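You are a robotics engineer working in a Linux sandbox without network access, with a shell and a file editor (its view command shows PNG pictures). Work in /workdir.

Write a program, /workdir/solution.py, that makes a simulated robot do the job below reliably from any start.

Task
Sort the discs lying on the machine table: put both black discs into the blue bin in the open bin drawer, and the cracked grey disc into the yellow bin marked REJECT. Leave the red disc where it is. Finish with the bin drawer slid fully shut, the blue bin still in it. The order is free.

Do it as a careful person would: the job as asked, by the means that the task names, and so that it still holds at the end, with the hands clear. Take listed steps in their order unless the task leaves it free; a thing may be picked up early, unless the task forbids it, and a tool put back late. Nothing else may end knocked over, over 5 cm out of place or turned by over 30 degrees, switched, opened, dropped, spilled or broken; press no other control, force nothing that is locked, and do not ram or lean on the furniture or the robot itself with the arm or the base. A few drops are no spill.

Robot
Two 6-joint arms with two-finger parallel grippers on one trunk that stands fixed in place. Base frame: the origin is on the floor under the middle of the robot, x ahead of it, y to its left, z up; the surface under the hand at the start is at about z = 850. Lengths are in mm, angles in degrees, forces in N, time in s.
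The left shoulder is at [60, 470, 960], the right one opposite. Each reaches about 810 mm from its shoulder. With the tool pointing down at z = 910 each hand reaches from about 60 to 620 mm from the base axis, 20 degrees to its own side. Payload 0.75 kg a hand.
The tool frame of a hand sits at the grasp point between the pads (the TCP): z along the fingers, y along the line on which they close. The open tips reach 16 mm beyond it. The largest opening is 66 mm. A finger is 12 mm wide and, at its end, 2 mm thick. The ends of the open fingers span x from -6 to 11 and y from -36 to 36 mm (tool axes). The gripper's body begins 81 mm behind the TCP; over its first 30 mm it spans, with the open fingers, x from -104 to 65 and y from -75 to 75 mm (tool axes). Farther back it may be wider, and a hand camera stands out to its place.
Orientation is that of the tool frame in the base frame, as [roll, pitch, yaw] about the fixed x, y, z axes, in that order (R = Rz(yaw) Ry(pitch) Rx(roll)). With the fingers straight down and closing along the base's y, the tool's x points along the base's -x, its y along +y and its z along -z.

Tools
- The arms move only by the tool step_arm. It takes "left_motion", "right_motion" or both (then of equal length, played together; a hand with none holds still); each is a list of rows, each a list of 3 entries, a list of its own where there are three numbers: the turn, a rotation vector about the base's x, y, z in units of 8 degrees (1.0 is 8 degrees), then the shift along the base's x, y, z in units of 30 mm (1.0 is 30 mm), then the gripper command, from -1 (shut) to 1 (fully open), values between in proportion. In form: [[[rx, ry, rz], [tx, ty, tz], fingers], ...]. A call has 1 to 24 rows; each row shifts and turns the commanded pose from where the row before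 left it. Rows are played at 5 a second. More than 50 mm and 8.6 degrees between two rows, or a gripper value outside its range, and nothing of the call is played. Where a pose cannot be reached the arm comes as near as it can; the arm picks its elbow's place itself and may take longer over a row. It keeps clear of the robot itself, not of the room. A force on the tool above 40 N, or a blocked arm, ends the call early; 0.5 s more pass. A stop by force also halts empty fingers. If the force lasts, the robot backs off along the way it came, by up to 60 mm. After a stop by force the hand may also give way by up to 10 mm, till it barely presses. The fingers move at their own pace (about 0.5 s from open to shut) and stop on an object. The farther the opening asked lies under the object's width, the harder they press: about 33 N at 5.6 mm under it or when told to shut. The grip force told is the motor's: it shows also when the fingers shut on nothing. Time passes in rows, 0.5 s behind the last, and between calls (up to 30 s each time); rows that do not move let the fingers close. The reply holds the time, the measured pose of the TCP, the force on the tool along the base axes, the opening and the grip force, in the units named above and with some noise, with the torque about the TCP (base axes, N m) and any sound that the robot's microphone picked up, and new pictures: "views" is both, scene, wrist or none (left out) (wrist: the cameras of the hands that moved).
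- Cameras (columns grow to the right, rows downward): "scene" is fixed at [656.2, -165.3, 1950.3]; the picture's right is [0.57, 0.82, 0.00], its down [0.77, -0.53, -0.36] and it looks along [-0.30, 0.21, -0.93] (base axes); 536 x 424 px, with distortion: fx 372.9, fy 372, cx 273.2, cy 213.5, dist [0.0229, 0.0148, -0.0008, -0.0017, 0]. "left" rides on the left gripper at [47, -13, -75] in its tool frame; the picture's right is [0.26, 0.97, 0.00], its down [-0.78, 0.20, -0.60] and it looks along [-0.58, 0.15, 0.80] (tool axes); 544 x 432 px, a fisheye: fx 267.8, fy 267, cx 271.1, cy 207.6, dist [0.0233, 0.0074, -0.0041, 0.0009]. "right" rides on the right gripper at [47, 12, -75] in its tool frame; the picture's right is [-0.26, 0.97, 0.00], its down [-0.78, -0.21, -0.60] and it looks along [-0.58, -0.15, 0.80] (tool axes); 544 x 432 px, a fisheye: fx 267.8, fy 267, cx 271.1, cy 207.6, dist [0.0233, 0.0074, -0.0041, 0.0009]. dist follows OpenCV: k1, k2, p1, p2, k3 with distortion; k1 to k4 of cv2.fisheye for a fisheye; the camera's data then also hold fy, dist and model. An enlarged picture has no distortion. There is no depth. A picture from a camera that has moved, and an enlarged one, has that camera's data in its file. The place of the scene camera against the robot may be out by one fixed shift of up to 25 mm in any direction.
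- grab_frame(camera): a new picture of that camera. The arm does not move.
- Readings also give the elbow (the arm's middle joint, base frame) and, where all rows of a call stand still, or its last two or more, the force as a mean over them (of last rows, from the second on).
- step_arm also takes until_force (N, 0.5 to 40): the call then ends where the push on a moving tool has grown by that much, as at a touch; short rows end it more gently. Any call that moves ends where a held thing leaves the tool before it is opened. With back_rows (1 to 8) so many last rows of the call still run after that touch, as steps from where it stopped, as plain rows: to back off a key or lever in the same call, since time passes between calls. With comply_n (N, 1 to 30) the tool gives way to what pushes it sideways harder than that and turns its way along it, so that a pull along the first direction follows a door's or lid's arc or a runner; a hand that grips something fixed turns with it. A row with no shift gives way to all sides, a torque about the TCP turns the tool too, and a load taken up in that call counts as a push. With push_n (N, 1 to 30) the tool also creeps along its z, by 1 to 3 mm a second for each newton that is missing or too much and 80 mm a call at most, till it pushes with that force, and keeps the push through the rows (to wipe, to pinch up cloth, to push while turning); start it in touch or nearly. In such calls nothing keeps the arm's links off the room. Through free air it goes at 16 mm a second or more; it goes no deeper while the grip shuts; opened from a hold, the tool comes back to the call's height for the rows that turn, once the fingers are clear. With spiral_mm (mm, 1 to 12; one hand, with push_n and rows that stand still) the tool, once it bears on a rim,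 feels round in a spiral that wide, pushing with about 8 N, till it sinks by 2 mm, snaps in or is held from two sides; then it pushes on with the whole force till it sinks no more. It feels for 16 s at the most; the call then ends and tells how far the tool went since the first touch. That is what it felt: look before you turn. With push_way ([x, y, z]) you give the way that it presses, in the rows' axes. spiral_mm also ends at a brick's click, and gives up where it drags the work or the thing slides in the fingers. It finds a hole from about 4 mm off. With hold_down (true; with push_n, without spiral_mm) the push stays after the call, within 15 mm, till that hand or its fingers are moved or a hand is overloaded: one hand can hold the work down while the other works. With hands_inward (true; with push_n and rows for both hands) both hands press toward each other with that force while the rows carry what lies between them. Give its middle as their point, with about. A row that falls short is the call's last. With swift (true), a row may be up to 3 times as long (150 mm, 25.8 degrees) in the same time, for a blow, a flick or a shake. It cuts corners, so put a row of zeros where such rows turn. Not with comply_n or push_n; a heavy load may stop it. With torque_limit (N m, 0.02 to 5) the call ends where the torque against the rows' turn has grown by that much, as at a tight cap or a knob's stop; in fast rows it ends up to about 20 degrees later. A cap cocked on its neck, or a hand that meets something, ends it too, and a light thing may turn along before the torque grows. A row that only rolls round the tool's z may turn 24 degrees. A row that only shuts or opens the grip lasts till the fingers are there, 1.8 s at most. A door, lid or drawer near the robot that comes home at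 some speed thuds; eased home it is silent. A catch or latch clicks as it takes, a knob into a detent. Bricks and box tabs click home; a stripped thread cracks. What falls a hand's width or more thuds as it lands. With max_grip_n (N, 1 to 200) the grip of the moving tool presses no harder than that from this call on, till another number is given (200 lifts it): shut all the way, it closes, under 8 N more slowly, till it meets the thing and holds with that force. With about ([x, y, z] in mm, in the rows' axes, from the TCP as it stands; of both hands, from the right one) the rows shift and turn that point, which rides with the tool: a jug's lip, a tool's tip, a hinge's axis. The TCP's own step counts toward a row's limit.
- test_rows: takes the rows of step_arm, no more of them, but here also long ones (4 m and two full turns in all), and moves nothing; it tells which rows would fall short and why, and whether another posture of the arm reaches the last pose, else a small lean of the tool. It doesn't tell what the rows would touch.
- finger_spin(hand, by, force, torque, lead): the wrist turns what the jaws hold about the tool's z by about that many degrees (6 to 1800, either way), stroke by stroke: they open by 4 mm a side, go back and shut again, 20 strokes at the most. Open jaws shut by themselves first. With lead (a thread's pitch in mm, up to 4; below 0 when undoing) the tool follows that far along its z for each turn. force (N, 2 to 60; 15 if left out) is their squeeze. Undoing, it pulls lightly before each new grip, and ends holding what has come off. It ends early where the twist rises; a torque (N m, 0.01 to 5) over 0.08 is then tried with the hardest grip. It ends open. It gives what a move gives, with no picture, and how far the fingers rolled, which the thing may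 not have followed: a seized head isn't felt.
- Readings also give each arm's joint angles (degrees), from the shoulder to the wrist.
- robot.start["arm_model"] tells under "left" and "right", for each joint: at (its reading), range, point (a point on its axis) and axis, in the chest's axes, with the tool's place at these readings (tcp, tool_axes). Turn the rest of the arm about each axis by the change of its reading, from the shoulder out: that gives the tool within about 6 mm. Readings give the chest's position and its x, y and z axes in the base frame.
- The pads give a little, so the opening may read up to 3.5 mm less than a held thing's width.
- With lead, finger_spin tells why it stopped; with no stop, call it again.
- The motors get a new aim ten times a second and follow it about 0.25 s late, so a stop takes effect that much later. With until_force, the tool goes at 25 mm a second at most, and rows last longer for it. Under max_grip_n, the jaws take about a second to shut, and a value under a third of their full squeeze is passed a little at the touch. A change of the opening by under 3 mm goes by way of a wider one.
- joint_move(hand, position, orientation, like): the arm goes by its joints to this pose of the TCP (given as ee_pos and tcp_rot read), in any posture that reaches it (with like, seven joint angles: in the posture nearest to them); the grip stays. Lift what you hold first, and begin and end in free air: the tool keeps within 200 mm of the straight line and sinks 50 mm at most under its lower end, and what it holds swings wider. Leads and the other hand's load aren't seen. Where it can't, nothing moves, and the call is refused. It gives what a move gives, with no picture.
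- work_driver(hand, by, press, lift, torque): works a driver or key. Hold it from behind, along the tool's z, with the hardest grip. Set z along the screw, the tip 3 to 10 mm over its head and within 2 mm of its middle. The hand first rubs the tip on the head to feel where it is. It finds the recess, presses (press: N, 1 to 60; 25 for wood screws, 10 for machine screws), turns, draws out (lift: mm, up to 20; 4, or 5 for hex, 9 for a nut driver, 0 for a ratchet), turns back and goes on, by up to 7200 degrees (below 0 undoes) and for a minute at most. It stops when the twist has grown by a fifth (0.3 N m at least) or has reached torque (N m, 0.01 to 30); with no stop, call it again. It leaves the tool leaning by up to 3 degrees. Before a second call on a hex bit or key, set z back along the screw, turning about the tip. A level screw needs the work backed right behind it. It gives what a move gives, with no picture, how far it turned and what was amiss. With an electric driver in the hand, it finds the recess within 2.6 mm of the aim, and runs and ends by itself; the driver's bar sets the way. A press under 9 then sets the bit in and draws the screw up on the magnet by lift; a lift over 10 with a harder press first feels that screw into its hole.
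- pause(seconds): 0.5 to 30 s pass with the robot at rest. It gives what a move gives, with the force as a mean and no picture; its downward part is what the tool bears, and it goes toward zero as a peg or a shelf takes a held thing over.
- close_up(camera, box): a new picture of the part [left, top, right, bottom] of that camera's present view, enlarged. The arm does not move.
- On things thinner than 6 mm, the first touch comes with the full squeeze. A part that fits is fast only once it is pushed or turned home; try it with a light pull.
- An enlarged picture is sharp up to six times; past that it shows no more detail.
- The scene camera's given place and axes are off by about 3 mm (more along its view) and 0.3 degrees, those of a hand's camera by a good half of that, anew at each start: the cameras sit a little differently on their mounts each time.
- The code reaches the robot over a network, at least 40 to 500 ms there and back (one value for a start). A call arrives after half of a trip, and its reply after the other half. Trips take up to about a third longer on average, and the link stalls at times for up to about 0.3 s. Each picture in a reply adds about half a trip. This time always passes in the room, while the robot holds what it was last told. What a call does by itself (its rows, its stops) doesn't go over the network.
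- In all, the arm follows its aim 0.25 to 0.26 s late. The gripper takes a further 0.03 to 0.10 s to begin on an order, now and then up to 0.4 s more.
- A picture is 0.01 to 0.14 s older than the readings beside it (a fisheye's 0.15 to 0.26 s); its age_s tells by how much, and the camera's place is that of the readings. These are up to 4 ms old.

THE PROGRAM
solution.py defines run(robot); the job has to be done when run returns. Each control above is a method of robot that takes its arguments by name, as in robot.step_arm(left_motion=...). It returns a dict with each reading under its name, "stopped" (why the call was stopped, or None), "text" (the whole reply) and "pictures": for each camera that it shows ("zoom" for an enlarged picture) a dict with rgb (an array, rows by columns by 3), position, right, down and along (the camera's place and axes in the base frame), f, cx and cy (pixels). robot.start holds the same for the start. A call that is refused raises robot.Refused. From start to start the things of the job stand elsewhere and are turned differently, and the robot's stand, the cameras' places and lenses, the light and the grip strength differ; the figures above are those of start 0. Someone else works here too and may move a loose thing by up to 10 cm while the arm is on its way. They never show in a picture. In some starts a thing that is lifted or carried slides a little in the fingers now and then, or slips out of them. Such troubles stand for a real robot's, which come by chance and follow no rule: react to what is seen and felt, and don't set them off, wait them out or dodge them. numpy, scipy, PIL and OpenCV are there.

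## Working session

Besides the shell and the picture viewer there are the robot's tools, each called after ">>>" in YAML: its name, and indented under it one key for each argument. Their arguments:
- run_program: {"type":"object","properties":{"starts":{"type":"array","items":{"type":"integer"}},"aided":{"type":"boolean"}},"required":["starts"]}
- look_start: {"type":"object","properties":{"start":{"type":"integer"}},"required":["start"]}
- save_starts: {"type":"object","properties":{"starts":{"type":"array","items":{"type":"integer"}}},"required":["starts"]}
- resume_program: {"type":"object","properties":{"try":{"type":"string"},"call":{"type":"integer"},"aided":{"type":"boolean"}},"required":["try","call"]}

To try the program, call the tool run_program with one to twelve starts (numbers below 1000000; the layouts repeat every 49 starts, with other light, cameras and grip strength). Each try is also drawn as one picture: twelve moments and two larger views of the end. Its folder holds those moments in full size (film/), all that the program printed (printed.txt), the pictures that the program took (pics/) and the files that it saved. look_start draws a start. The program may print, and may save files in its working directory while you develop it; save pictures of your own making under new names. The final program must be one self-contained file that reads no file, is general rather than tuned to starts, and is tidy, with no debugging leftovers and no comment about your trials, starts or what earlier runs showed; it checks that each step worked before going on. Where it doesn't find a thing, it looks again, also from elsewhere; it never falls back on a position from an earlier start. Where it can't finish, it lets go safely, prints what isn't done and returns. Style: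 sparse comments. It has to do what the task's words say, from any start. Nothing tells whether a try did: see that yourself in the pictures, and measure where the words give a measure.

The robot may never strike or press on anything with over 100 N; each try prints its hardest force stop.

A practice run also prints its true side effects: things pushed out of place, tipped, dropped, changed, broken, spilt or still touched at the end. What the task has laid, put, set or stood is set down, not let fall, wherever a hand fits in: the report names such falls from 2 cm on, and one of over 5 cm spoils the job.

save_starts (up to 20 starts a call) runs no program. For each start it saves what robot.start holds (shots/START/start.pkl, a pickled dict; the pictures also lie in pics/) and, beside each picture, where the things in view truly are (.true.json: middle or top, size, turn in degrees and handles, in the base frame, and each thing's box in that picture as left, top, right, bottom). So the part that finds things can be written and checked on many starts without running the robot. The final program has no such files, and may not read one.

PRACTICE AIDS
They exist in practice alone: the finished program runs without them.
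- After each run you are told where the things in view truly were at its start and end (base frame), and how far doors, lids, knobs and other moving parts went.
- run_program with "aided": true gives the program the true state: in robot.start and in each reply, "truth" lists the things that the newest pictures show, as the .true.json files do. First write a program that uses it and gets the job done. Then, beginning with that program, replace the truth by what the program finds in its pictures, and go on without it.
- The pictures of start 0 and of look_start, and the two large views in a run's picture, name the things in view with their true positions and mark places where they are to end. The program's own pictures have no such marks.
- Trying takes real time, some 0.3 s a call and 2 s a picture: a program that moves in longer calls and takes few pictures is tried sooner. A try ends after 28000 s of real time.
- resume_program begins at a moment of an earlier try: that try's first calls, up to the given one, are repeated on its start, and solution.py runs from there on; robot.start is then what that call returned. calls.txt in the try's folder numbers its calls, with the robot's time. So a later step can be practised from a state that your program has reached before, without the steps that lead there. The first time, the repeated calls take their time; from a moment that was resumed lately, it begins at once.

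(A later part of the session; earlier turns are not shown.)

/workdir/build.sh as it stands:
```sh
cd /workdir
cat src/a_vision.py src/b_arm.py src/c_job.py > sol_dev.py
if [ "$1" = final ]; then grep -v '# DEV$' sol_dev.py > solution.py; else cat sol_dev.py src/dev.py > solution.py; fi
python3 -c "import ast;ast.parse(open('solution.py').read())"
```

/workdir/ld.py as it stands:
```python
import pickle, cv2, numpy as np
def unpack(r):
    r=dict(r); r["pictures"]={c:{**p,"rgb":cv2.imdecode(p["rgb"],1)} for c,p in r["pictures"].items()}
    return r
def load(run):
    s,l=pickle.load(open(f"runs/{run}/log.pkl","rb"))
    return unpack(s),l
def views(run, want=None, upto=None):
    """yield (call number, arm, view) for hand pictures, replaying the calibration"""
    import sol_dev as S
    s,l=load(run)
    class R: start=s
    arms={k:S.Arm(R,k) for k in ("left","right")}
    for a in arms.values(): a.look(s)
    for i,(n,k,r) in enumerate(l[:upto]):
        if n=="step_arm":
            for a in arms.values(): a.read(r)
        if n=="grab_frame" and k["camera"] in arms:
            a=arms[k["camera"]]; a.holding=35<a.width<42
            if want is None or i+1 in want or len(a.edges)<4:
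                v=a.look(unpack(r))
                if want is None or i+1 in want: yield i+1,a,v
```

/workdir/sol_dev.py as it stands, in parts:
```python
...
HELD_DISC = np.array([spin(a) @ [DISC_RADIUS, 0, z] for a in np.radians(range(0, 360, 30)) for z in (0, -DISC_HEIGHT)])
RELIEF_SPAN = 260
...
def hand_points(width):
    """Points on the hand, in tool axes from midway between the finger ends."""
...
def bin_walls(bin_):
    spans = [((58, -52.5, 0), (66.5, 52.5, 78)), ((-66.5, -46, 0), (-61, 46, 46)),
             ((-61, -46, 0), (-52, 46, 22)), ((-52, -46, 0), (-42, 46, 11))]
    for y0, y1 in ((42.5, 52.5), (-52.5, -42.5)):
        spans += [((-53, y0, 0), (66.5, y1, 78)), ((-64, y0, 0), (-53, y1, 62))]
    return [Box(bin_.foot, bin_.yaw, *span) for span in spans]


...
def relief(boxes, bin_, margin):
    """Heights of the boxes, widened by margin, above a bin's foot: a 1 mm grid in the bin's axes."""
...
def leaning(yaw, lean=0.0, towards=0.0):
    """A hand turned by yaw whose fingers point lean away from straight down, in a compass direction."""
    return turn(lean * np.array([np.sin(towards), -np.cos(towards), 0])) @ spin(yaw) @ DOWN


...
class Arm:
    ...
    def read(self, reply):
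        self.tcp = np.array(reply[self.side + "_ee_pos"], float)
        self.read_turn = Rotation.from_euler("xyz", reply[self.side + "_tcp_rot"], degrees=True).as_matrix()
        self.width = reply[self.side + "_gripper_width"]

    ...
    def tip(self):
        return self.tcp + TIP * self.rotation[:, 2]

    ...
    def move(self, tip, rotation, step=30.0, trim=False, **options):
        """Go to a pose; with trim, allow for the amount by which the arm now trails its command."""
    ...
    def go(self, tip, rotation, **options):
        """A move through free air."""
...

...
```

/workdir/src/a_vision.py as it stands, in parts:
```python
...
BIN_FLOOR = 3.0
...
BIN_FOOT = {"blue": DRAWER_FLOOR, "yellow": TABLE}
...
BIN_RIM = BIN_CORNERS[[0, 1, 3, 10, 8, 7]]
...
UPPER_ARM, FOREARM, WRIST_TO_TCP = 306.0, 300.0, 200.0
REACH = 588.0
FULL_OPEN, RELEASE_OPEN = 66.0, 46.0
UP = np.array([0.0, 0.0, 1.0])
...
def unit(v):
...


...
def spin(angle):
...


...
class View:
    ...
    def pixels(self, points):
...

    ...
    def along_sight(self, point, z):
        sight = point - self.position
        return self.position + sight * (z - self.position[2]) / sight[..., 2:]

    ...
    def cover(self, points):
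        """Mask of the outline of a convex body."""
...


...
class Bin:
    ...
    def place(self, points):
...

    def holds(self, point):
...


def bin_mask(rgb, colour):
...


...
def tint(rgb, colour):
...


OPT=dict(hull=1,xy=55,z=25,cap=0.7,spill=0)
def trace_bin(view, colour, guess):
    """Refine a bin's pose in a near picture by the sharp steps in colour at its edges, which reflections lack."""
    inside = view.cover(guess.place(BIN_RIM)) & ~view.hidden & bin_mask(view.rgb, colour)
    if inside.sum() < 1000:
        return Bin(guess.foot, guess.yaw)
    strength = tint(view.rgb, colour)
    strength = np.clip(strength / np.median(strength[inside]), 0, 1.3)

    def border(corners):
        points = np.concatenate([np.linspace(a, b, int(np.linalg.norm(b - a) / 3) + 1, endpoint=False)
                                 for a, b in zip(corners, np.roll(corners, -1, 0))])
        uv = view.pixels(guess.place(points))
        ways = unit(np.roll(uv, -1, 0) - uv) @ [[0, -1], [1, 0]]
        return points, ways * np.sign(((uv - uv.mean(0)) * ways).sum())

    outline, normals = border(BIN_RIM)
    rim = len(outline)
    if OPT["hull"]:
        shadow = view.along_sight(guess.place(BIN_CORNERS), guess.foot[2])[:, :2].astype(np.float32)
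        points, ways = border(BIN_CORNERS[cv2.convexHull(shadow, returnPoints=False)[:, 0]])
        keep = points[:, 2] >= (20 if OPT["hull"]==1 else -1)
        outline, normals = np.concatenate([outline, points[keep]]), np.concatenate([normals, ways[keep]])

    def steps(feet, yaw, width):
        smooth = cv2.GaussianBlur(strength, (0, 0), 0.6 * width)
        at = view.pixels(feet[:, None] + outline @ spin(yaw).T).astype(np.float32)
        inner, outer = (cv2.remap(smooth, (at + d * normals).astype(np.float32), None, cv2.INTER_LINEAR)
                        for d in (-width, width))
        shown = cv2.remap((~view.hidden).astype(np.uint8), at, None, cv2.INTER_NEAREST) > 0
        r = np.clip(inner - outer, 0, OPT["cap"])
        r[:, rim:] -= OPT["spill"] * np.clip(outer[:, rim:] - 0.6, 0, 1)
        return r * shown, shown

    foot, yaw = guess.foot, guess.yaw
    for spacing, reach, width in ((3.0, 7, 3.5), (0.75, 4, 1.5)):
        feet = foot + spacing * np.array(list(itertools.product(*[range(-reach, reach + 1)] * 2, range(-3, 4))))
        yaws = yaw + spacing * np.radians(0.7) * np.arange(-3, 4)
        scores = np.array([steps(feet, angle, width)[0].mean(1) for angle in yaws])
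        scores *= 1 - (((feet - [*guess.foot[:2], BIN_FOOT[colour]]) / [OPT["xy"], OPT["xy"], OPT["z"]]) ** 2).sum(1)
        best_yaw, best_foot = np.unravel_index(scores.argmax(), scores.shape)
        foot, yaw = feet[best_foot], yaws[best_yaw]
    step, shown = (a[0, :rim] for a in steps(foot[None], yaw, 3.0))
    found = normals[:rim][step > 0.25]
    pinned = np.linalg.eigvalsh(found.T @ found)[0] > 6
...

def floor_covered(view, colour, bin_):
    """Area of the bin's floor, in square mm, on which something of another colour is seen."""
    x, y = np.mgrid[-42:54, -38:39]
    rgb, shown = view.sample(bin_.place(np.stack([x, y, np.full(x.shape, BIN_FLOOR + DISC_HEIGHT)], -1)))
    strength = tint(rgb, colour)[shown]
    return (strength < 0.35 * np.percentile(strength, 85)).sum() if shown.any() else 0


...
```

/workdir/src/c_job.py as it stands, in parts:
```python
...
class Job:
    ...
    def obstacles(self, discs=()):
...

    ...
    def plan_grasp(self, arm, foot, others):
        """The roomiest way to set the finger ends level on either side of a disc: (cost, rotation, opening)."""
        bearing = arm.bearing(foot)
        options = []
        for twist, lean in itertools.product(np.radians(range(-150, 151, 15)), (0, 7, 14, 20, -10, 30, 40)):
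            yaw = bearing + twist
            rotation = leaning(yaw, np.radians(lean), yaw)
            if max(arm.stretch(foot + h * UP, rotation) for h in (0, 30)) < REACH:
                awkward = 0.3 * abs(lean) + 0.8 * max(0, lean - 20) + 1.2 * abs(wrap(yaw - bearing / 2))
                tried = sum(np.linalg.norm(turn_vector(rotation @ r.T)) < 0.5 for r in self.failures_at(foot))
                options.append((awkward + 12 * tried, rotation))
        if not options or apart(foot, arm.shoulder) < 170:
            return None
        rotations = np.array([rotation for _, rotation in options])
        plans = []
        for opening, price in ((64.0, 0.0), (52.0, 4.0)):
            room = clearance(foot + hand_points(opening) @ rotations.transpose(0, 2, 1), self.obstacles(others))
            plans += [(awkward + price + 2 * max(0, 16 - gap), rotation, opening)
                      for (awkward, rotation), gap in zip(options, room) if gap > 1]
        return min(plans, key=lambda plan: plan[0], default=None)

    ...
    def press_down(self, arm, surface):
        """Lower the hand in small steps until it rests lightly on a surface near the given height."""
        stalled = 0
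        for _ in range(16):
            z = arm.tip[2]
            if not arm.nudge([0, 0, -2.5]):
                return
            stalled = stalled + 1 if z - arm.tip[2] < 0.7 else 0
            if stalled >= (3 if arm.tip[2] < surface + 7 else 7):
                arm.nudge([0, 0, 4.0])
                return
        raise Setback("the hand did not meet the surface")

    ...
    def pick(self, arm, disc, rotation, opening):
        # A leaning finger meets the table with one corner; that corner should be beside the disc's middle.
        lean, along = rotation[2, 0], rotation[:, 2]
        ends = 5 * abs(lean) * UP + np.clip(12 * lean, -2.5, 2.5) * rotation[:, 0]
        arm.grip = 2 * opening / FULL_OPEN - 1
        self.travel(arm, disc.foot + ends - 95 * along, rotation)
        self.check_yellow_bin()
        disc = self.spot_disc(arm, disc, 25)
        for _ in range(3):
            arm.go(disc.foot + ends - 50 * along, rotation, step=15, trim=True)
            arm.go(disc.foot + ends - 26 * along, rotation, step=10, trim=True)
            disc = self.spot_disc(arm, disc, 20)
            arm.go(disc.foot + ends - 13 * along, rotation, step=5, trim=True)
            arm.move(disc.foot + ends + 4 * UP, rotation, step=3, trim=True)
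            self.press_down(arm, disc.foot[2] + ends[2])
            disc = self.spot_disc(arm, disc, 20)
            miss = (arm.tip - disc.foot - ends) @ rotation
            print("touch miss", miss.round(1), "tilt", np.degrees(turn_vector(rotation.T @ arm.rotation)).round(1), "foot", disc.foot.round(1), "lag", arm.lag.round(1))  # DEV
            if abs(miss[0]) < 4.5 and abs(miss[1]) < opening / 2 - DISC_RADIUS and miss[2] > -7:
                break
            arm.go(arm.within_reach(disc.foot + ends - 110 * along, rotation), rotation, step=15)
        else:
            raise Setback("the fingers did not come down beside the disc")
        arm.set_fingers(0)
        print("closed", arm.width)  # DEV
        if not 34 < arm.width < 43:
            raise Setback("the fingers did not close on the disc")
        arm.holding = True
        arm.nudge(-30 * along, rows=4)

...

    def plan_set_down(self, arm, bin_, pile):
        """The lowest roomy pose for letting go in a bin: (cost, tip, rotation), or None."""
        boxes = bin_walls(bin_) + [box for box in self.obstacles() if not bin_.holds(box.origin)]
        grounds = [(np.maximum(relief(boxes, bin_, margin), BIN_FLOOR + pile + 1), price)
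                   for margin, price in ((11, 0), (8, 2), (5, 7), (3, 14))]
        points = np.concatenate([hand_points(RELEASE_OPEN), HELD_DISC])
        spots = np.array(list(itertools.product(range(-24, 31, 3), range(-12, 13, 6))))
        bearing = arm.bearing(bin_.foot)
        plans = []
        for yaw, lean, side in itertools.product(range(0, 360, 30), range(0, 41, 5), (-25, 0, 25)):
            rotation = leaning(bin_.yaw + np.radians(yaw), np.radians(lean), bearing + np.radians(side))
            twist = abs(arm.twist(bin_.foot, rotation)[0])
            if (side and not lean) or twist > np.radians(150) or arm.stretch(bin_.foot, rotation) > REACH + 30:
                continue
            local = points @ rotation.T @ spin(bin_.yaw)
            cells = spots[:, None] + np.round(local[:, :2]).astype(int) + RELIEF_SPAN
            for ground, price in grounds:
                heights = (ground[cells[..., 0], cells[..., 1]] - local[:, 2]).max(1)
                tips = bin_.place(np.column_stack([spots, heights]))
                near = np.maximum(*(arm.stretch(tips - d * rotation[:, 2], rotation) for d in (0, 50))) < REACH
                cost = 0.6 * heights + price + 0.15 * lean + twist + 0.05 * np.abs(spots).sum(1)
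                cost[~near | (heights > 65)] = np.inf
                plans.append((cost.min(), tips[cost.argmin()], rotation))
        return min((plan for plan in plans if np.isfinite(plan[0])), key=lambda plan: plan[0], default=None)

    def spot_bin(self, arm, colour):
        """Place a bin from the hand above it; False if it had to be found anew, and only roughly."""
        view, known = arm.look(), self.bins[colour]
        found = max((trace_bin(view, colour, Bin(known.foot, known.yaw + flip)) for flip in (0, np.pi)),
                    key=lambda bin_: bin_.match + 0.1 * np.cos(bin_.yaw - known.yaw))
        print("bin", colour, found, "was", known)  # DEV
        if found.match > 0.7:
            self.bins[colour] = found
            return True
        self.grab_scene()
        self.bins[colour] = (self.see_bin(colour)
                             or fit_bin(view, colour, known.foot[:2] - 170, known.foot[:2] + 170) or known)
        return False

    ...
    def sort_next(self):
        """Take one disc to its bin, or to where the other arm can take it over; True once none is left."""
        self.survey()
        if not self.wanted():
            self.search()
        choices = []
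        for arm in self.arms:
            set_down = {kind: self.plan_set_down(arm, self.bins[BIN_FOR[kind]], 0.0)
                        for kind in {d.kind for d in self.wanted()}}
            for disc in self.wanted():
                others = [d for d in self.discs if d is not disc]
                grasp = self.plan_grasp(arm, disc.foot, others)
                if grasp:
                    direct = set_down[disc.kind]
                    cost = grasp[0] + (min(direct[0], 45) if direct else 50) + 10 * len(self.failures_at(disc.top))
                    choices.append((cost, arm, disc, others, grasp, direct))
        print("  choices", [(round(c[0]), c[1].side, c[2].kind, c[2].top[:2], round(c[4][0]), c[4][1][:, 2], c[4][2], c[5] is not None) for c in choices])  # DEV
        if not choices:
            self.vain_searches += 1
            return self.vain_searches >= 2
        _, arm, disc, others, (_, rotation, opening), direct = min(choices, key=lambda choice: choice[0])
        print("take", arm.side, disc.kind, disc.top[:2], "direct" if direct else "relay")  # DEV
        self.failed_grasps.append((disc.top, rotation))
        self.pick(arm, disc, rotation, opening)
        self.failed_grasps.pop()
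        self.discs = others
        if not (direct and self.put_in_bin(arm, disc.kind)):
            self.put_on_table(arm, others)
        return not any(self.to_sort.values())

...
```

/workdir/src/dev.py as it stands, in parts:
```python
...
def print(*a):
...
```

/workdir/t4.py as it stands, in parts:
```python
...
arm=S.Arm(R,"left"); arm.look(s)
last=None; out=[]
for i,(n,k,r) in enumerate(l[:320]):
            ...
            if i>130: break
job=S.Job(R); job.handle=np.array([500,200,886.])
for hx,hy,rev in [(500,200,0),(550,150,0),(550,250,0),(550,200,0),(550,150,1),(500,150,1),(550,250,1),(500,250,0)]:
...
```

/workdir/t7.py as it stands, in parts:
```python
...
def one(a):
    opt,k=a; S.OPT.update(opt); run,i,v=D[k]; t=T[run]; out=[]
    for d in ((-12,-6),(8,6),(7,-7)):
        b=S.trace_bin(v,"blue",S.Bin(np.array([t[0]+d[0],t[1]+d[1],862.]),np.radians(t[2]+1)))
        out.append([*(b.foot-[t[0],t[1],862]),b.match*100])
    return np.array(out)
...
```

```bash
cd /workdir && python3 - <<'EOF'
from ld import *
import re
for st in (0,2,11,12,22,33):
    run=f"008_start{st}"; s,l=load(run)
    P=[(int(m[1]),m[2]) for L in open(f"runs/{run}/dev.txt") if (m:=re.match(r"\[(\d+)\]   push (.*)",L))]
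    print(st)
    for i,t in P[-5:]: print("  ",t,l[i-1][2]["left_ft_force"])
EOF
```

```text
0
   [-3.3  2.8  1. ] [4.6 0.4 8.9] True [-22.7, 4.6, -1.2]
   [-2.   1.6  1. ] [ 5.4 -1.2  7.9] True [-11.9, 2.2, 2.2]
   [-1.3  1.5 -0.9] [ 6.6 -2.7  8.7] True [-26.6, 6.6, 2.4]
   [-1.   1.5 -1.1] [ 8.2 -4.2  9.8] True [-27.9, 6.1, 6.1]
   [-2.3 -2.3 -2. ] [0. 0. 0.] False [-3.0, 1.0, 0.1]
2
   [-4.7  0.7  0.1] [ 6.9 -3.   5.8] True [-21.0, 5.9, 1.7]
   [-2.1  0.   0.9] [ 6.3 -3.   5. ] True [-19.1, 7.1, 2.5]
   [ 0.4 -0.5  0.4] [ 5.8 -2.5  4.7] True [-17.8, 5.4, 1.5]
   [ 0.9 -0.5  0.1] [ 7.3 -2.   4.6] True [-32.8, 8.9, 3.0]
   [ 0.2 -4.4 -0.1] [0. 0. 0.] False [8.7, -3.7, 4.0]
11
   [-3.5 -0.1  1.3] [2.6 4.1 1.3] True [-20.4, 4.4, 1.3]
   [-1.5  0.4  0.7] [2.6 3.6 0.6] True [-20.9, 5.5, 1.5]
   [ 0.6  0.8 -0.8] [2.5 2.8 1.4] True [-20.0, 4.7, 1.4]
   [ 1.   0.7 -1.1] [4.  2.1 2.4] True [-34.1, 8.7, 2.1]
   [ 1.4  0.5 -1.4] [5.6 1.7 3.7] True [-20.2, 6.2, 9.6]
12
   [-1.1  1.8 -0.3] [ 4.8 -1.   4.3] True [-25.0, 3.8, -0.3]
   [1.9 0.4 0.3] [ 3.9 -1.5  4. ] True [-15.9, 1.9, 2.2]
   [ 3.1  0.1 -0. ] [ 4.6 -1.6  4. ] True [-29.6, 3.7, 1.5]
   [ 3.3  0.2 -0.2] [ 6.2 -1.8  4.2] True [-36.7, 5.2, 3.8]
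   [ 3.6  0.3 -0.4] [ 7.9 -2.1  4.5] True [-26.5, 3.9, 10.2]
22
   [ 1.2 -0.5  0.4] [ 3.9  0.7 -0.9] True [-28.4, 6.8, 1.3]
   [ 3.4  0.8 -1.1] [ 3.6 -0.2  0.2] True [-28.2, 7.7, 0.5]
   [6.8 2.1 0.8] [ 2.3 -2.4 -0.5] True [-3.4, 1.1, 4.8]
   [ 7.3  1.7 -1. ] [ 3.7 -4.1  0.4] True [-31.3, 8.4, 1.9]
   [ 7.6  0.7 -1. ] [0. 0. 0.] False [-3.2, 0.2, 2.4]
33
   [ 3.4 -0.3 -0.3] [4.4 1.2 7.6] True [-22.1, 3.0, 2.0]
   [5.5 0.8 0.2] [4.2 0.4 7.4] True [-14.3, 2.3, 3.1]
   [ 7.   0.6 -1.2] [ 4.7 -0.3  8.6] True [-22.2, 1.5, 2.4]
   [ 8.3  0.2 -1. ] [ 5.4 -0.5  9.5] True [-33.0, 4.1, 1.2]
   [ 7.7 -2.1 -1.5] [0. 0. 0.] False [-8.2, 1.5, -0.6]
```

```bash
cd /workdir && python3 - <<'EOF'
p='src/a_vision.py'; s=open(p).read()
a=s.index("OPT=dict"); b=s.index("def floor_covered")
s=s[:a]+'''def trace_bin(view, colour, guess):
    """Refine a bin's pose in a near picture by the sharp step in colour at its rim, which reflections lack."""
    inside = view.cover(guess.place(BIN_RIM)) & ~view.hidden & bin_mask(view.rgb, colour)
    if inside.sum() < 1000:
        return Bin(guess.foot, guess.yaw)
    strength = tint(view.rgb, colour)
    strength = np.clip(strength / np.median(strength[inside]), 0, 1.3)
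    rim = np.concatenate([np.linspace(a, b, int(np.linalg.norm(b - a) / 3) + 1, endpoint=False)
                          for a, b in zip(BIN_RIM, np.roll(BIN_RIM, -1, 0))])
    uv = view.pixels(guess.place(rim))
    normals = unit(np.roll(uv, -1, 0) - uv) @ [[0, -1], [1, 0]]
    normals *= np.sign(((uv - uv.mean(0)) * normals).sum())

    def steps(feet, yaw, width):
        smooth = cv2.GaussianBlur(strength, (0, 0), 0.6 * width)
        at = view.pixels(feet[:, None] + rim @ spin(yaw).T).astype(np.float32)
        inner, outer = (cv2.remap(smooth, (at + d * normals).astype(np.float32), None, cv2.INTER_LINEAR)
                        for d in (-width, width))
        shown = cv2.remap((~view.hidden).astype(np.uint8), at, None, cv2.INTER_NEAREST) > 0
        return np.maximum(inner - outer, 0) * shown, shown

    foot, yaw = guess.foot, guess.yaw
    for spacing, reach, width in ((2.5, 9, 3.0), (0.75, 4, 1.5)):
        feet = foot + spacing * np.array(list(itertools.product(*[range(-reach, reach + 1)] * 2, range(-4, 5))))
        yaws = yaw + spacing * np.radians(0.7) * np.arange(-3, 4)
        scores = np.array([np.tanh(steps(feet, angle, width)[0] / 0.25).mean(1) for angle in yaws])
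        scores *= 1 - (((feet - [*guess.foot[:2], BIN_FOOT[colour]]) / [90, 90, 60]) ** 2).sum(1)
        best_yaw, best_foot = np.unravel_index(scores.argmax(), scores.shape)
        foot, yaw = feet[best_foot], yaws[best_yaw]
    step, shown = (a[0] for a in steps(foot[None], yaw, 3.0))
    found = normals[step > 0.25]
    pinned = np.linalg.eigvalsh(found.T @ found)[0] > 6
    return Bin(foot, yaw, len(found) / shown.sum() if pinned else 0.0)


'''+s[b:]
s=s.replace("/ sight[..., 2:]","/ sight[2]")
s=s.replace("REACH = 588.0","REACH, EASY_REACH = 596.0, 586.0").replace("FULL_OPEN, RELEASE_OPEN = 66.0, 46.0","FULL_OPEN, RELEASE_OPEN = 66.0, 45.0")
open(p,'w').write(s)

p='src/c_job.py'; s=open(p).read()
a=s.index("    def plan_set_down"); b=s.index("    def spot_bin")
s=s[:a]+'''    def plan_set_down(self, arm, bin_, pile):
        """The lowest roomy pose for letting go in a bin: (cost, tip, rotation), or None."""
        boxes = bin_walls(bin_) + [box for box in self.obstacles() if not bin_.holds(box.origin)]
        grounds = [(np.maximum(relief(boxes, bin_, margin), BIN_FLOOR + pile + 1), price)
                   for margin, price in ((1, 22), (3, 11), (5, 5), (8, 2), (11, 0))]
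        points = np.concatenate([hand_points(RELEASE_OPEN), HELD_DISC])
        spots = np.array(list(itertools.product(range(-36, 34, 3), range(-12, 13, 4))))
        bearing = arm.bearing(bin_.foot)
        best = (np.inf, None, None)
        for lean, yaw, side in itertools.product(range(0, 43, 3), range(0, 360, 15), (0, -20, 20)):
            rotation = leaning(bin_.yaw + np.radians(yaw), np.radians(lean), bearing + np.radians(side))
            if (side and not lean) or arm.stretch(bin_.foot, rotation) > REACH + 30:
                continue
            twist = abs(arm.twist(bin_.foot, rotation)[0])
            if twist > np.radians(150) or 0.15 * lean + twist > best[0]:
                continue
            local = points @ rotation.T @ spin(bin_.yaw)
            cells = spots[:, None] + np.round(local[:, :2]).astype(int) + RELIEF_SPAN
            for ground, price in grounds:
                heights = (ground[cells[..., 0], cells[..., 1]] - local[:, 2]).max(1)
                tips = bin_.place(np.column_stack([spots, heights]))
                stretch = np.maximum(*(arm.stretch(tips - d * rotation[:, 2], rotation) for d in (0, 50)))
                cost = (np.interp(heights, [0, 20, 38, 68], [0, 10, 28, 100], right=np.inf)
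                        + np.interp(stretch, [EASY_REACH, REACH], [0, 3], right=np.inf)
                        + 0.15 * lean + twist + 0.05 * np.abs(spots).sum(1))
                if cost.min() >= best[0]:
                    break
                if cost.min() + price < best[0]:
                    best = (cost.min() + price, tips[cost.argmin()], rotation)
        return best if np.isfinite(best[0]) else None

'''+s[b:]
s=s.replace("for h in (0, 30)) < REACH:","for h in (0, 30)) < EASY_REACH:")
s=s.replace("stalled >= (3 if arm.tip[2] < surface + 7 else 7)","stalled >= (3 if arm.tip[2] < surface + 10 else 7)")
s=s.replace("and miss[2] > -7:","and miss[2] > -11:")
s=s.replace("arm.move(disc.foot + ends + 4 * UP, rotation, step=3, trim=True)","arm.move(disc.foot + ends + 6 * UP, rotation, step=3, trim=True)")
s=s.replace("arm.go(disc.foot + ends - 13 * along, rotation, step=5, trim=True)","arm.go(disc.foot + ends - 15 * along, rotation, step=5, trim=True)")
s=s.replace("arm.go(disc.foot + ends - 26 * along, rotation, step=10, trim=True)","arm.go(disc.foot + ends - 28 * along, rotation, step=10, trim=True)")
s=s.replace("arm.go(disc.foot + ends - 50 * along, rotation, step=15, trim=True)","arm.go(disc.foot + ends - 52 * along, rotation, step=15, trim=True)")
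s=s.replace("(min(direct[0], 45) if direct else 50)","(min(direct[0], 60) if direct else 65)")
open(p,'w').write(s)
EOF
bash build.sh; python3 - <<'EOF'
s=open('/workdir/t4.py').read()
a=s.index("last=None"); b=s.index("job=S.Job")
open('/workdir/t4.py','w').write(s[:a]+s[b:])
s=open('/workdir/t7.py').read()
s=s.replace("S.OPT.update(opt); ","")
import re
s=re.sub(r"for opt in \(.*\):","for opt in ({},):",s)
open('/workdir/t7.py','w').write(s)
EOF
python3 t4.py | sed 's/np.float64//g; s/array//g'; python3 t7.py
```

```text
500 200 0 0 ((11.1), ([ 6. ,  0. , 10.5]), 15, ([ 2.5, -0.6, -9.7]), ([9.7, 0.1, 2.5])) 2.03
500 200 0 5 ((12.2), ([ 3. , -4. , 16.5]), 15, ([ 2.2, -1.4, -9.7]), ([9.8, 0.2, 2.2])) 2.08
550 150 0 0 ((24.7), ([21. , 12. , 18.8]), 33, ([ 5.4,  0.4, -8.4]), ([ 8.4, -0.1,  5.4])) 1.39
550 150 0 5 ((25.9), ([15. ,  4. , 21.7]), 30, ([ 4.8, -1.3, -8.7]), ([8.8, 0.3, 4.8])) 1.4
550 250 0 0 ((18.1), ([15. ,  8. , 14.3]), 24, ([ 4. , -0.5, -9.1]), ([9.1, 0.1, 4. ])) 1.61
550 250 0 5 ((18.8), ([21. ,  0. , 20.3]), 27, ([ 4.5, -0.6, -8.9]), ([8.9, 0.1, 4.5])) 1.59
550 200 0 0 ((21.1), ([18. ,  4. , 22.1]), 30, ([ 4.9, -1. , -8.7]), ([8.7, 0.3, 4.9])) 1.74
550 200 0 5 ((21.1), ([18. ,  4. , 22.1]), 30, ([ 4.9, -1. , -8.7]), ([8.7, 0.3, 4.9])) 1.81
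550 150 1 0 ((49.8), ([-33. , -12. ,  37.7]), 33, ([ 5.2, -1.6, -8.4]), ([8.3, 3. , 4.6])) 1.25
550 150 1 5 ((49.8), ([-33. , -12. ,  37.7]), 33, ([ 5.2, -1.6, -8.4]), ([8.3, 3. , 4.6])) 1.36
500 150 1 0 ((17.9), ([-18. ,  -8. ,  10.4]), 15, ([ 2.5, -0.8, -9.7]), ([9.7, 0.1, 2.5])) 2.1
500 150 1 5 ((18.9), ([-27. ,  -0. ,  21.1]), 21, ([ 3.4, -1.1, -9.3]), ([9.4, 0.2, 3.4])) 2.05
550 250 1 0 ((34.4), ([-30. ,  -0. ,  29.6]), 27, ([ 4.5, -0.6, -8.9]), ([8.9, 0.2, 4.5])) 1.56
550 250 1 5 ((34.4), ([-30. ,  -0. ,  29.6]), 27, ([ 4.5, -0.6, -8.9]), ([8.9, 0.2, 4.5])) 1.62
500 250 0 0 ((11.1), ([ 6. ,  0. , 10.2]), 15, ([ 2.3, -1.2, -9.7]), ([9.7, 0.1, 2.3])) 2.19
500 250 0 5 ((12.2), ([ 0.,  0., 14.]), 12, ([ 1.8, -1. , -9.8]), ([9.8, 0.1, 1.8])) 2.23
{}
0:[-0.  1.  2. 89.]  0:[-1.  2.  2. 91.]  2:[-4. -3.  3. 93.]  2:[-10.  -2.   3.  94.]  11:[ 1. -2. -2. 98.]  11:[-0. -1. -1. 94.]  12:[-6. -1.  5. 99.]  12:[-7. -2.  4. 95.]![-1. -2.  0. 93.][-6. -1.  3. 98.]  22:[-5.  3.  9. 99.]  22:[-4.  3.  8. 99.]  33:[-2.  6. -1. 83.]![-1.  6. -1. 83.][-3.  6.  2. 81.]  33:[-4. 10. -0. 84.]![-3. 10. -2. 84.][-3. 10. -3. 85.]  0:[-0.  0.  2. 88.]  0:[-1.  2. -0. 84.]![-1.  2. -0. 83.][-1. -0. -7. 75.]  0:[-1.  1.  2. 89.]
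```

>>> run_program:
  starts: [33,22,1,3,6,7,8,17,26,30]

```text
start 33: the program ran to its end; ended at 299 s after 200 calls; force stops 1, the hardest at 40 N; side effects: black disc was let fall 2 cm into its place; picture: runs/009_start33/film.png
truly, at the start (base frame, mm): black disc middle [506.0, 117.0, 852.0], turned 13.0 degrees; blue bin middle [704.0, 378.0, 902.0], turned 88.0 degrees; black disc middle [399.0, 248.0, 852.0], turned 148.0 degrees; grey disc middle [341.0, -43.0, 852.0], turned 31.0 degrees; parts bin middle [481.0, -246.0, 889.0], turned -175.0 degrees; bin drawer middle [699.0, 250.0, 884.0], slid to 170.0 (shut 0.0, open 170.0); red disc middle [412.0, 365.0, 852.0], turned -90.0 degrees
truly, at the end (base frame, mm): black disc middle [889.0, 382.0, 872.0], turned -53.0 degrees; blue bin middle [872.0, 381.0, 902.0], turned 90.0 degrees; black disc middle [882.0, 382.0, 867.0], turned 80.0 degrees; grey disc middle [475.0, -243.0, 855.0], turned 14.0 degrees; parts bin middle [481.0, -246.0, 889.0], turned -175.0 degrees; bin drawer middle [869.0, 250.0, 884.0], slid to -0.0 (shut 0.0, open 170.0)
truly, parts that move: bin drawer slides from 0 (shut) to 170 (open) mm: 170 at the start, 0 to 170 on the way, -0 at the end; top machine drawer slides from 0 (shut) to 360 (open) mm: 0 at the start, 0 to 0 on the way, 0 at the end; suction pen button slides from 0 (shut) to 3 (open) mm: -0 at the start, -0 to -0 on the way, -0 at the end; second cupboard door turns from 0 (shut) to 110 (open) degrees: 0 at the start, 0 to 0 on the way, 0 at the end; upper locking lever turns from 0 (shut) to 42 (open) degrees: -0 at the start, -0 to -0 on the way, -0 at the end; lower locking lever turns from 0 (shut) to 36 (open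) degrees: 0 at the start, 0 to 0 on the way, 0 at the end
[190] STOP stopped in row 1 (left hand): the force on the tool passed its limit at 40 N (the readings are from after the stop); the commanded pose is now the mea
[200] Done: the discs are sorted and the drawer is shut.

start 22: the program ran to its end; ended at 378 s after 235 calls; force stops 1, the hardest at 40 N; side effects: none; picture: runs/009_start22/film.png
truly, at the start (base frame, mm): black disc middle [529.0, -106.0, 852.0], turned -111.0 degrees; blue bin middle [713.0, 287.0, 902.0], turned -90.0 degrees; black disc middle [405.0, 169.0, 852.0], turned 5.0 degrees; grey disc middle [464.0, -281.0, 852.0], turned 142.0 degrees; parts bin middle [514.0, -453.0, 889.0], turned -11.0 degrees; bin drawer middle [699.0, 150.0, 884.0], slid to 170.0 (shut 0.0, open 170.0); red disc middle [412.0, 257.0, 852.0], turned -90.0 degrees
truly, at the end (base frame, mm): black disc middle [889.0, 301.0, 872.0], turned -169.0 degrees; blue bin middle [879.0, 287.0, 902.0], turned -90.0 degrees; black disc middle [900.0, 301.0, 867.0], turned -58.0 degrees; grey disc middle [510.0, -451.0, 855.0], turned 121.0 degrees; parts bin middle [510.0, -455.0, 889.0], turned -12.0 degrees; bin drawer middle [869.0, 150.0, 884.0], slid to -0.0 (shut 0.0, open 170.0)
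truly, parts that move: bin drawer slides from 0 (shut) to 170 (open) mm: 170 at the start, 0 to 170 on the way, -0 at the end; top machine drawer slides from 0 (shut) to 360 (open) mm: 0 at the start, 0 to 0 on the way, 0 at the end; suction pen button slides from 0 (shut) to 3 (open) mm: -0 at the start, -0 to -0 on the way, -0 at the end; upper locking lever turns from 0 (shut) to 42 (open) degrees: -0 at the start, -0 to -0 on the way, -0 at the end; lower locking lever turns from 0 (shut) to 36 (open) degrees: 0 at the start, 0 to 0 on the way, 0 at the end; second cupboard door turns from 0 (shut) to 110 (open) degrees: 0 at the start, 0 to 0 on the way, 0 at the end
[225] STOP stopped in row 1 (left hand): the force on the tool passed its limit at 40 N (the readings are from after the stop); the commanded pose is now the mea
[235] Done: the discs are sorted and the drawer is shut.

start 1: the program ran to its end; ended at 601 s after 299 calls; force stops 1, the hardest at 40 N; side effects: stock black was dropped, not set down; black disc was let fall 10 cm into its place; picture: runs/009_start1/film.png
truly, at the start (base frame, mm): black disc middle [348.0, 237.0, 852.0], turned -102.0 degrees; blue bin middle [713.0, 387.0, 902.0], turned -90.0 degrees; black disc middle [481.0, 392.0, 852.0], turned 125.0 degrees; grey disc middle [458.0, 156.0, 852.0], turned 169.0 degrees; parts bin middle [485.0, -38.0, 889.0], turned -173.0 degrees; bin drawer middle [699.0, 250.0, 884.0], slid to 170.0 (shut 0.0, open 170.0); red disc middle [412.0, 595.0, 852.0], turned -90.0 degrees
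truly, at the end (base frame, mm): black disc middle [875.0, 400.0, 867.0], turned 131.0 degrees; blue bin middle [884.0, 387.0, 902.0], turned -90.0 degrees; black disc middle [888.0, 398.0, 872.0], turned 45.0 degrees; grey disc middle [485.0, -46.0, 855.0], turned -162.0 degrees; parts bin middle [482.0, -37.0, 889.0], turned -171.0 degrees; bin drawer middle [869.0, 250.0, 884.0], slid to -0.0 (shut 0.0, open 170.0); red disc middle [412.0, 595.0, 852.0], turned -90.0 degrees
truly, parts that move: bin drawer slides from 0 (shut) to 170 (open) mm: 170 at the start, 0 to 170 on the way, -0 at the end; top machine drawer slides from 0 (shut) to 360 (open) mm: 0 at the start, 0 to 0 on the way, 0 at the end; second cupboard door turns from 0 (shut) to 110 (open) degrees: 0 at the start, 0 to 0 on the way, 0 at the end; upper locking lever turns from 0 (shut) to 42 (open) degrees: -0 at the start, -0 to -0 on the way, -0 at the end; lower locking lever turns from 0 (shut) to 36 (open) degrees: 0 at the start, 0 to 0 on the way, 0 at the end; suction pen button slides from 0 (shut) to 3 (open) mm: -0 at the start, -0 to -0 on the way, -0 at the end
[50] STOP stopped in row 1 (left hand): the held thing left the tool; the commanded pose is now the measured one
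[50] Looking again: the disc slipped out of the fingers
[84] STOP stopped in row 1 (left hand): the held thing left the tool; the commanded pose is now the measured one
[84] Looking again: the disc slipped out of the fingers
[289] STOP stopped in row 1 (left hand): the force on the tool passed its limit at 40 N (the readings are from after the stop); the commanded pose is now the mea
[299] Not done: 1 black disc(s) not in the blue bin

start 3: the program ran to its end; ended at 307 s after 201 calls; force stops 0; side effects: none; picture: runs/009_start3/film.png
truly, at the start (base frame, mm): black disc middle [331.0, 83.0, 852.0], turned 40.0 degrees; blue bin middle [663.0, 337.0, 902.0], turned -90.0 degrees; black disc middle [450.0, 260.0, 852.0], turned 70.0 degrees; grey disc middle [337.0, -57.0, 852.0], turned -82.0 degrees; parts bin middle [486.0, -314.0, 889.0], turned -14.0 degrees; bin drawer middle [649.0, 200.0, 884.0], slid to 170.0 (shut 0.0, open 170.0); red disc middle [397.0, 400.0, 852.0], turned -90.0 degrees
truly, at the end (base frame, mm): black disc middle [841.0, 338.0, 872.0], turned -26.0 degrees; blue bin middle [834.0, 337.0, 902.0], turned -90.0 degrees; black disc middle [841.0, 338.0, 867.0], turned -8.0 degrees; grey disc middle [483.0, -314.0, 855.0], turned -120.0 degrees; parts bin middle [486.0, -314.0, 889.0], turned -14.0 degrees; bin drawer middle [819.0, 200.0, 884.0], slid to -0.0 (shut 0.0, open 170.0); red disc middle [397.0, 400.0, 852.0], turned -90.0 degrees
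truly, parts that move: bin drawer slides from 0 (shut) to 170 (open) mm: 170 at the start, 0 to 170 on the way, -0 at the end; top machine drawer slides from 0 (shut) to 360 (open) mm: 0 at the start, 0 to 0 on the way, 0 at the end; suction pen button slides from 0 (shut) to 3 (open) mm: -0 at the start, -0 to -0 on the way, -0 at the end; upper locking lever turns from 0 (shut) to 42 (open) degrees: -0 at the start, -0 to -0 on the way, -0 at the end; lower locking lever turns from 0 (shut) to 36 (open) degrees: 0 at the start, 0 to 0 on the way, 0 at the end
[201] Done: the discs are sorted and the drawer is shut.

start 6: the program ran to its end; ended at 347 s after 190 calls; force stops 0; side effects: none; picture: runs/009_start6/film.png
truly, at the start (base frame, mm): black disc middle [449.0, -53.0, 852.0], turned -12.0 degrees; blue bin middle [663.0, 337.0, 902.0], turned -90.0 degrees; black disc middle [466.0, 15.0, 852.0], turned -158.0 degrees; grey disc middle [359.0, -406.0, 852.0], turned 108.0 degrees; parts bin middle [494.0, -430.0, 889.0], turned 89.0 degrees; bin drawer middle [649.0, 200.0, 884.0], slid to 170.0 (shut 0.0, open 170.0); red disc middle [362.0, 217.0, 852.0], turned -90.0 degrees
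truly, at the end (base frame, mm): black disc middle [835.0, 345.0, 872.0], turned -80.0 degrees; blue bin middle [835.0, 337.0, 902.0], turned -90.0 degrees; black disc middle [843.0, 341.0, 867.0], turned 161.0 degrees; grey disc middle [494.0, -435.0, 855.0], turned -172.0 degrees; parts bin middle [494.0, -430.0, 889.0], turned 89.0 degrees; bin drawer middle [819.0, 200.0, 884.0], slid to -0.0 (shut 0.0, open 170.0)
truly, parts that move: bin drawer slides from 0 (shut) to 170 (open) mm: 170 at the start, 0 to 170 on the way, -0 at the end; suction pen button slides from 0 (shut) to 3 (open) mm: -0 at the start, -0 to -0 on the way, -0 at the end; top machine drawer slides from 0 (shut) to 360 (open) mm: 0 at the start, 0 to 0 on the way, 0 at the end; lower machine drawer slides from 0 (shut) to 360 (open) mm: 0 at the start, 0 to 0 on the way, 0 at the end; upper locking lever turns from 0 (shut) to 42 (open) degrees: -0 at the start, -0 to -0 on the way, -0 at the end; lower locking lever turns from 0 (shut) to 36 (open) degrees: 0 at the start, 0 to 0 on the way, 0 at the end
[190] Done: the discs are sorted and the drawer is shut.

start 7: the program ran to its end; ended at 356 s after 192 calls; force stops 2, the hardest at 45 N; side effects: none; picture: runs/009_start7/film.png
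truly, at the start (base frame, mm): black disc middle [447.0, 9.0, 852.0], turned 62.0 degrees; blue bin middle [663.0, 337.0, 902.0], turned -90.0 degrees; black disc middle [266.0, 325.0, 852.0], turned -109.0 degrees; grey disc middle [273.0, 4.0, 852.0], turned -127.0 degrees; parts bin middle [374.0, -272.0, 889.0], turned -50.0 degrees; bin drawer middle [649.0, 200.0, 884.0], slid to 170.0 (shut 0.0, open 170.0); red disc middle [315.0, 400.0, 852.0], turned -90.0 degrees
truly, at the end (base frame, mm): black disc middle [832.0, 345.0, 872.0], turned -9.0 degrees; blue bin middle [829.0, 337.0, 902.0], turned -90.0 degrees; black disc middle [837.0, 339.0, 867.0], turned -179.0 degrees; grey disc middle [367.0, -272.0, 855.0], turned 151.0 degrees; parts bin middle [374.0, -272.0, 889.0], turned -50.0 degrees; bin drawer middle [819.0, 200.0, 884.0], slid to -0.0 (shut 0.0, open 170.0); red disc middle [315.0, 400.0, 852.0], turned -90.0 degrees
truly, parts that move: bin drawer slides from 0 (shut) to 170 (open) mm: 170 at the start, 0 to 170 on the way, -0 at the end; top machine drawer slides from 0 (shut) to 360 (open) mm: 0 at the start, 0 to 0 on the way, 0 at the end; suction pen button slides from 0 (shut) to 3 (open) mm: -0 at the start, -0 to -0 on the way, -0 at the end; second cupboard door turns from 0 (shut) to 110 (open) degrees: 0 at the start, 0 to 0 on the way, 0 at the end; lower machine drawer slides from 0 (shut) to 360 (open) mm: 0 at the start, 0 to 0 on the way, 0 at the end; first cupboard door turns from 0 (shut) to 110 (open) degrees: 0 at the start, 0 to 0 on the way, 0 at the end; upper locking lever turns from 0 (shut) to 42 (open) degrees: -0 at the start, -0 to -0 on the way, -0 at the end; lower locking lever turns from 0 (shut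) to 36 (open) degrees: 0 at the start, 0 to 0 on the way, 0 at the end
[87] STOP stopped in row 1 (left hand): the force on the tool passed its limit at 45 N (the readings are from after the stop); the commanded pose is now the mea
[182] STOP stopped in row 1 (left hand): the force on the tool passed its limit at 40 N (the readings are from after the stop); the commanded pose is now the mea
[192] Done: the discs are sorted and the drawer is shut.

start 8: the program ran to its end; ended at 325 s after 215 calls; force stops 1, the hardest at 40 N; side effects: none; picture: runs/009_start8/film.png
truly, at the start (base frame, mm): black disc middle [415.0, -60.0, 852.0], turned -76.0 degrees; blue bin middle [664.0, 337.0, 902.0], turned -90.0 degrees; black disc middle [478.0, -28.0, 852.0], turned 95.0 degrees; grey disc middle [315.0, -353.0, 852.0], turned 22.0 degrees; parts bin middle [427.0, -469.0, 889.0], turned 13.0 degrees; bin drawer middle [649.0, 200.0, 884.0], slid to 170.0 (shut 0.0, open 170.0); red disc middle [362.0, 231.0, 852.0], turned -90.0 degrees
truly, at the end (base frame, mm): black disc middle [843.0, 345.0, 867.0], turned -123.0 degrees; blue bin middle [834.0, 337.0, 902.0], turned -90.0 degrees; black disc middle [845.0, 346.0, 872.0], turned 28.0 degrees; grey disc middle [423.0, -476.0, 855.0], turned 41.0 degrees; parts bin middle [427.0, -469.0, 889.0], turned 13.0 degrees; bin drawer middle [819.0, 200.0, 884.0], slid to -0.0 (shut 0.0, open 170.0)
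truly, parts that move: bin drawer slides from 0 (shut) to 170 (open) mm: 170 at the start, 0 to 170 on the way, -0 at the end; top machine drawer slides from 0 (shut) to 360 (open) mm: 0 at the start, 0 to 0 on the way, 0 at the end; suction pen button slides from 0 (shut) to 3 (open) mm: -0 at the start, -0 to -0 on the way, -0 at the end; upper locking lever turns from 0 (shut) to 42 (open) degrees: -0 at the start, -0 to -0 on the way, -0 at the end; lower locking lever turns from 0 (shut) to 36 (open) degrees: 0 at the start, 0 to 0 on the way, 0 at the end
[47] STOP stopped in row 1 (right hand): the force on the tool passed its limit at 40 N (the readings are from after the stop); the commanded pose is now the me
[215] Done: the discs are sorted and the drawer is shut.

start 17: the program ran to its end; ended at 310 s after 198 calls; force stops 0; side effects: none; picture: runs/009_start17/film.png
truly, at the start (base frame, mm): black disc middle [349.0, 170.0, 852.0], turned -128.0 degrees; blue bin middle [664.0, 337.0, 902.0], turned -90.0 degrees; black disc middle [447.0, 256.0, 852.0], turned -72.0 degrees; grey disc middle [275.0, -111.0, 852.0], turned 8.0 degrees; parts bin middle [407.0, -340.0, 889.0], turned 152.0 degrees; bin drawer middle [649.0, 200.0, 884.0], slid to 170.0 (shut 0.0, open 170.0); red disc middle [313.0, 400.0, 852.0], turned -90.0 degrees
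truly, at the end (base frame, mm): black disc middle [835.0, 340.0, 872.0], turned 158.0 degrees; blue bin middle [834.0, 337.0, 902.0], turned -90.0 degrees; black disc middle [831.0, 352.0, 867.0], turned -149.0 degrees; grey disc middle [403.0, -339.0, 855.0], turned -49.0 degrees; parts bin middle [407.0, -340.0, 889.0], turned 152.0 degrees; bin drawer middle [819.0, 200.0, 884.0], slid to -0.0 (shut 0.0, open 170.0); red disc middle [313.0, 400.0, 852.0], turned -90.0 degrees
truly, parts that move: bin drawer slides from 0 (shut) to 170 (open) mm: 170 at the start, 0 to 170 on the way, -0 at the end; top machine drawer slides from 0 (shut) to 360 (open) mm: 0 at the start, 0 to 0 on the way, 0 at the end; suction pen button slides from 0 (shut) to 3 (open) mm: -0 at the start, -0 to -0 on the way, -0 at the end; upper locking lever turns from 0 (shut) to 42 (open) degrees: -0 at the start, -0 to -0 on the way, -0 at the end; lower locking lever turns from 0 (shut) to 36 (open) degrees: 0 at the start, 0 to 0 on the way, 0 at the end
[198] Done: the discs are sorted and the drawer is shut.

start 26: the program ran to its end; ended at 288 s after 193 calls; force stops 1, the hardest at 47 N; side effects: none; picture: runs/009_start26/film.png
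truly, at the start (base frame, mm): black disc middle [354.0, 133.0, 852.0], turned -29.0 degrees; blue bin middle [663.0, 337.0, 902.0], turned -90.0 degrees; black disc middle [312.0, 467.0, 852.0], turned -161.0 degrees; grey disc middle [422.0, -38.0, 852.0], turned -44.0 degrees; parts bin middle [430.0, -177.0, 889.0], turned -69.0 degrees; bin drawer middle [649.0, 200.0, 884.0], slid to 170.0 (shut 0.0, open 170.0); red disc middle [362.0, 540.0, 852.0], turned -90.0 degrees
truly, at the end (base frame, mm): black disc middle [835.0, 342.0, 872.0], turned -100.0 degrees; blue bin middle [834.0, 337.0, 902.0], turned -90.0 degrees; black disc middle [839.0, 341.0, 867.0], turned 110.0 degrees; grey disc middle [445.0, -177.0, 855.0], turned 0.0 degrees; parts bin middle [443.0, -172.0, 889.0], turned -69.0 degrees; bin drawer middle [819.0, 200.0, 884.0], slid to -0.0 (shut 0.0, open 170.0); red disc middle [362.0, 540.0, 852.0], turned -90.0 degrees
truly, parts that move: bin drawer slides from 0 (shut) to 170 (open) mm: 170 at the start, 0 to 170 on the way, -0 at the end; top machine drawer slides from 0 (shut) to 360 (open) mm: 0 at the start, 0 to 0 on the way, 0 at the end; suction pen button slides from 0 (shut) to 3 (open) mm: -0 at the start, -0 to -0 on the way, -0 at the end; first cupboard door turns from 0 (shut) to 110 (open) degrees: 0 at the start, 0 to 0 on the way, 0 at the end; upper locking lever turns from 0 (shut) to 42 (open) degrees: -0 at the start, -0 to -0 on the way, -0 at the end; lower locking lever turns from 0 (shut) to 36 (open) degrees: 0 at the start, 0 to 0 on the way, 0 at the end; second cupboard door turns from 0 (shut) to 110 (open) degrees: 0 at the start, 0 to 0 on the way, 0 at the end
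[89] STOP stopped in row 1 (left hand): the force on the tool passed its limit at 47 N (the readings are from after the stop); the commanded pose is now the mea
[193] Done: the discs are sorted and the drawer is shut.

start 30: the program ran to its end; ended at 285 s after 185 calls; force stops 2, the hardest at 40 N; side effects: stock black was dropped, not set down; black disc was let fall 11 cm into its place; black disc was let fall 3 cm into its place; picture: runs/009_start30/film.png
truly, at the start (base frame, mm): black disc middle [412.0, -16.0, 852.0], turned 150.0 degrees; blue bin middle [713.0, 337.0, 902.0], turned -90.0 degrees; black disc middle [315.0, 234.0, 852.0], turned -123.0 degrees; grey disc middle [497.0, -94.0, 852.0], turned 49.0 degrees; parts bin middle [521.0, -278.0, 889.0], turned 66.0 degrees; bin drawer middle [699.0, 200.0, 884.0], slid to 170.0 (shut 0.0, open 170.0); red disc middle [412.0, 368.0, 852.0], turned -90.0 degrees
truly, at the end (base frame, mm): black disc middle [777.0, 227.0, 874.0], turned 161.0 degrees; blue bin middle [884.0, 336.0, 902.0], turned -90.0 degrees; black disc middle [918.0, 319.0, 867.0], turned -59.0 degrees; grey disc middle [517.0, -285.0, 855.0], turned 87.0 degrees; parts bin middle [520.0, -280.0, 889.0], turned 66.0 degrees; bin drawer middle [869.0, 200.0, 884.0], slid to -0.0 (shut 0.0, open 170.0)
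truly, parts that move: bin drawer slides from 0 (shut) to 170 (open) mm: 170 at the start, 0 to 170 on the way, -0 at the end; top machine drawer slides from 0 (shut) to 360 (open) mm: 0 at the start, 0 to 0 on the way, 0 at the end; suction pen button slides from 0 (shut) to 3 (open) mm: -0 at the start, -0 to -0 on the way, -0 at the end; second cupboard door turns from 0 (shut) to 110 (open) degrees: 0 at the start, 0 to 0 on the way, 0 at the end; upper locking lever turns from 0 (shut) to 42 (open) degrees: -0 at the start, -0 to -0 on the way, -0 at the end; lower locking lever turns from 0 (shut) to 36 (open) degrees: 0 at the start, 0 to 0 on the way, 0 at the end
[91] STOP stopped in row 1 (left hand): the force on the tool passed its limit at 40 N (the readings are from after the stop); the commanded pose is now the mea
[102] Looking again: the disc slipped out of the fingers
[103] STOP stopped in row 1 (left hand): the held thing left the tool; the commanded pose is now the measured one
[103] While backing off: the left arm was stopped on its way
[134] STOP stopped in row 14 (left hand): the held thing left the tool; the commanded pose is now the measured one
[134] Looking again: the disc slipped out of the fingers
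[175] STOP stopped in row 1 (left hand): the force on the tool passed its limit at 40 N (the readings are from after the stop); the commanded pose is now the mea
[185] Not done: 2 black disc(s) not in the blue bin
```

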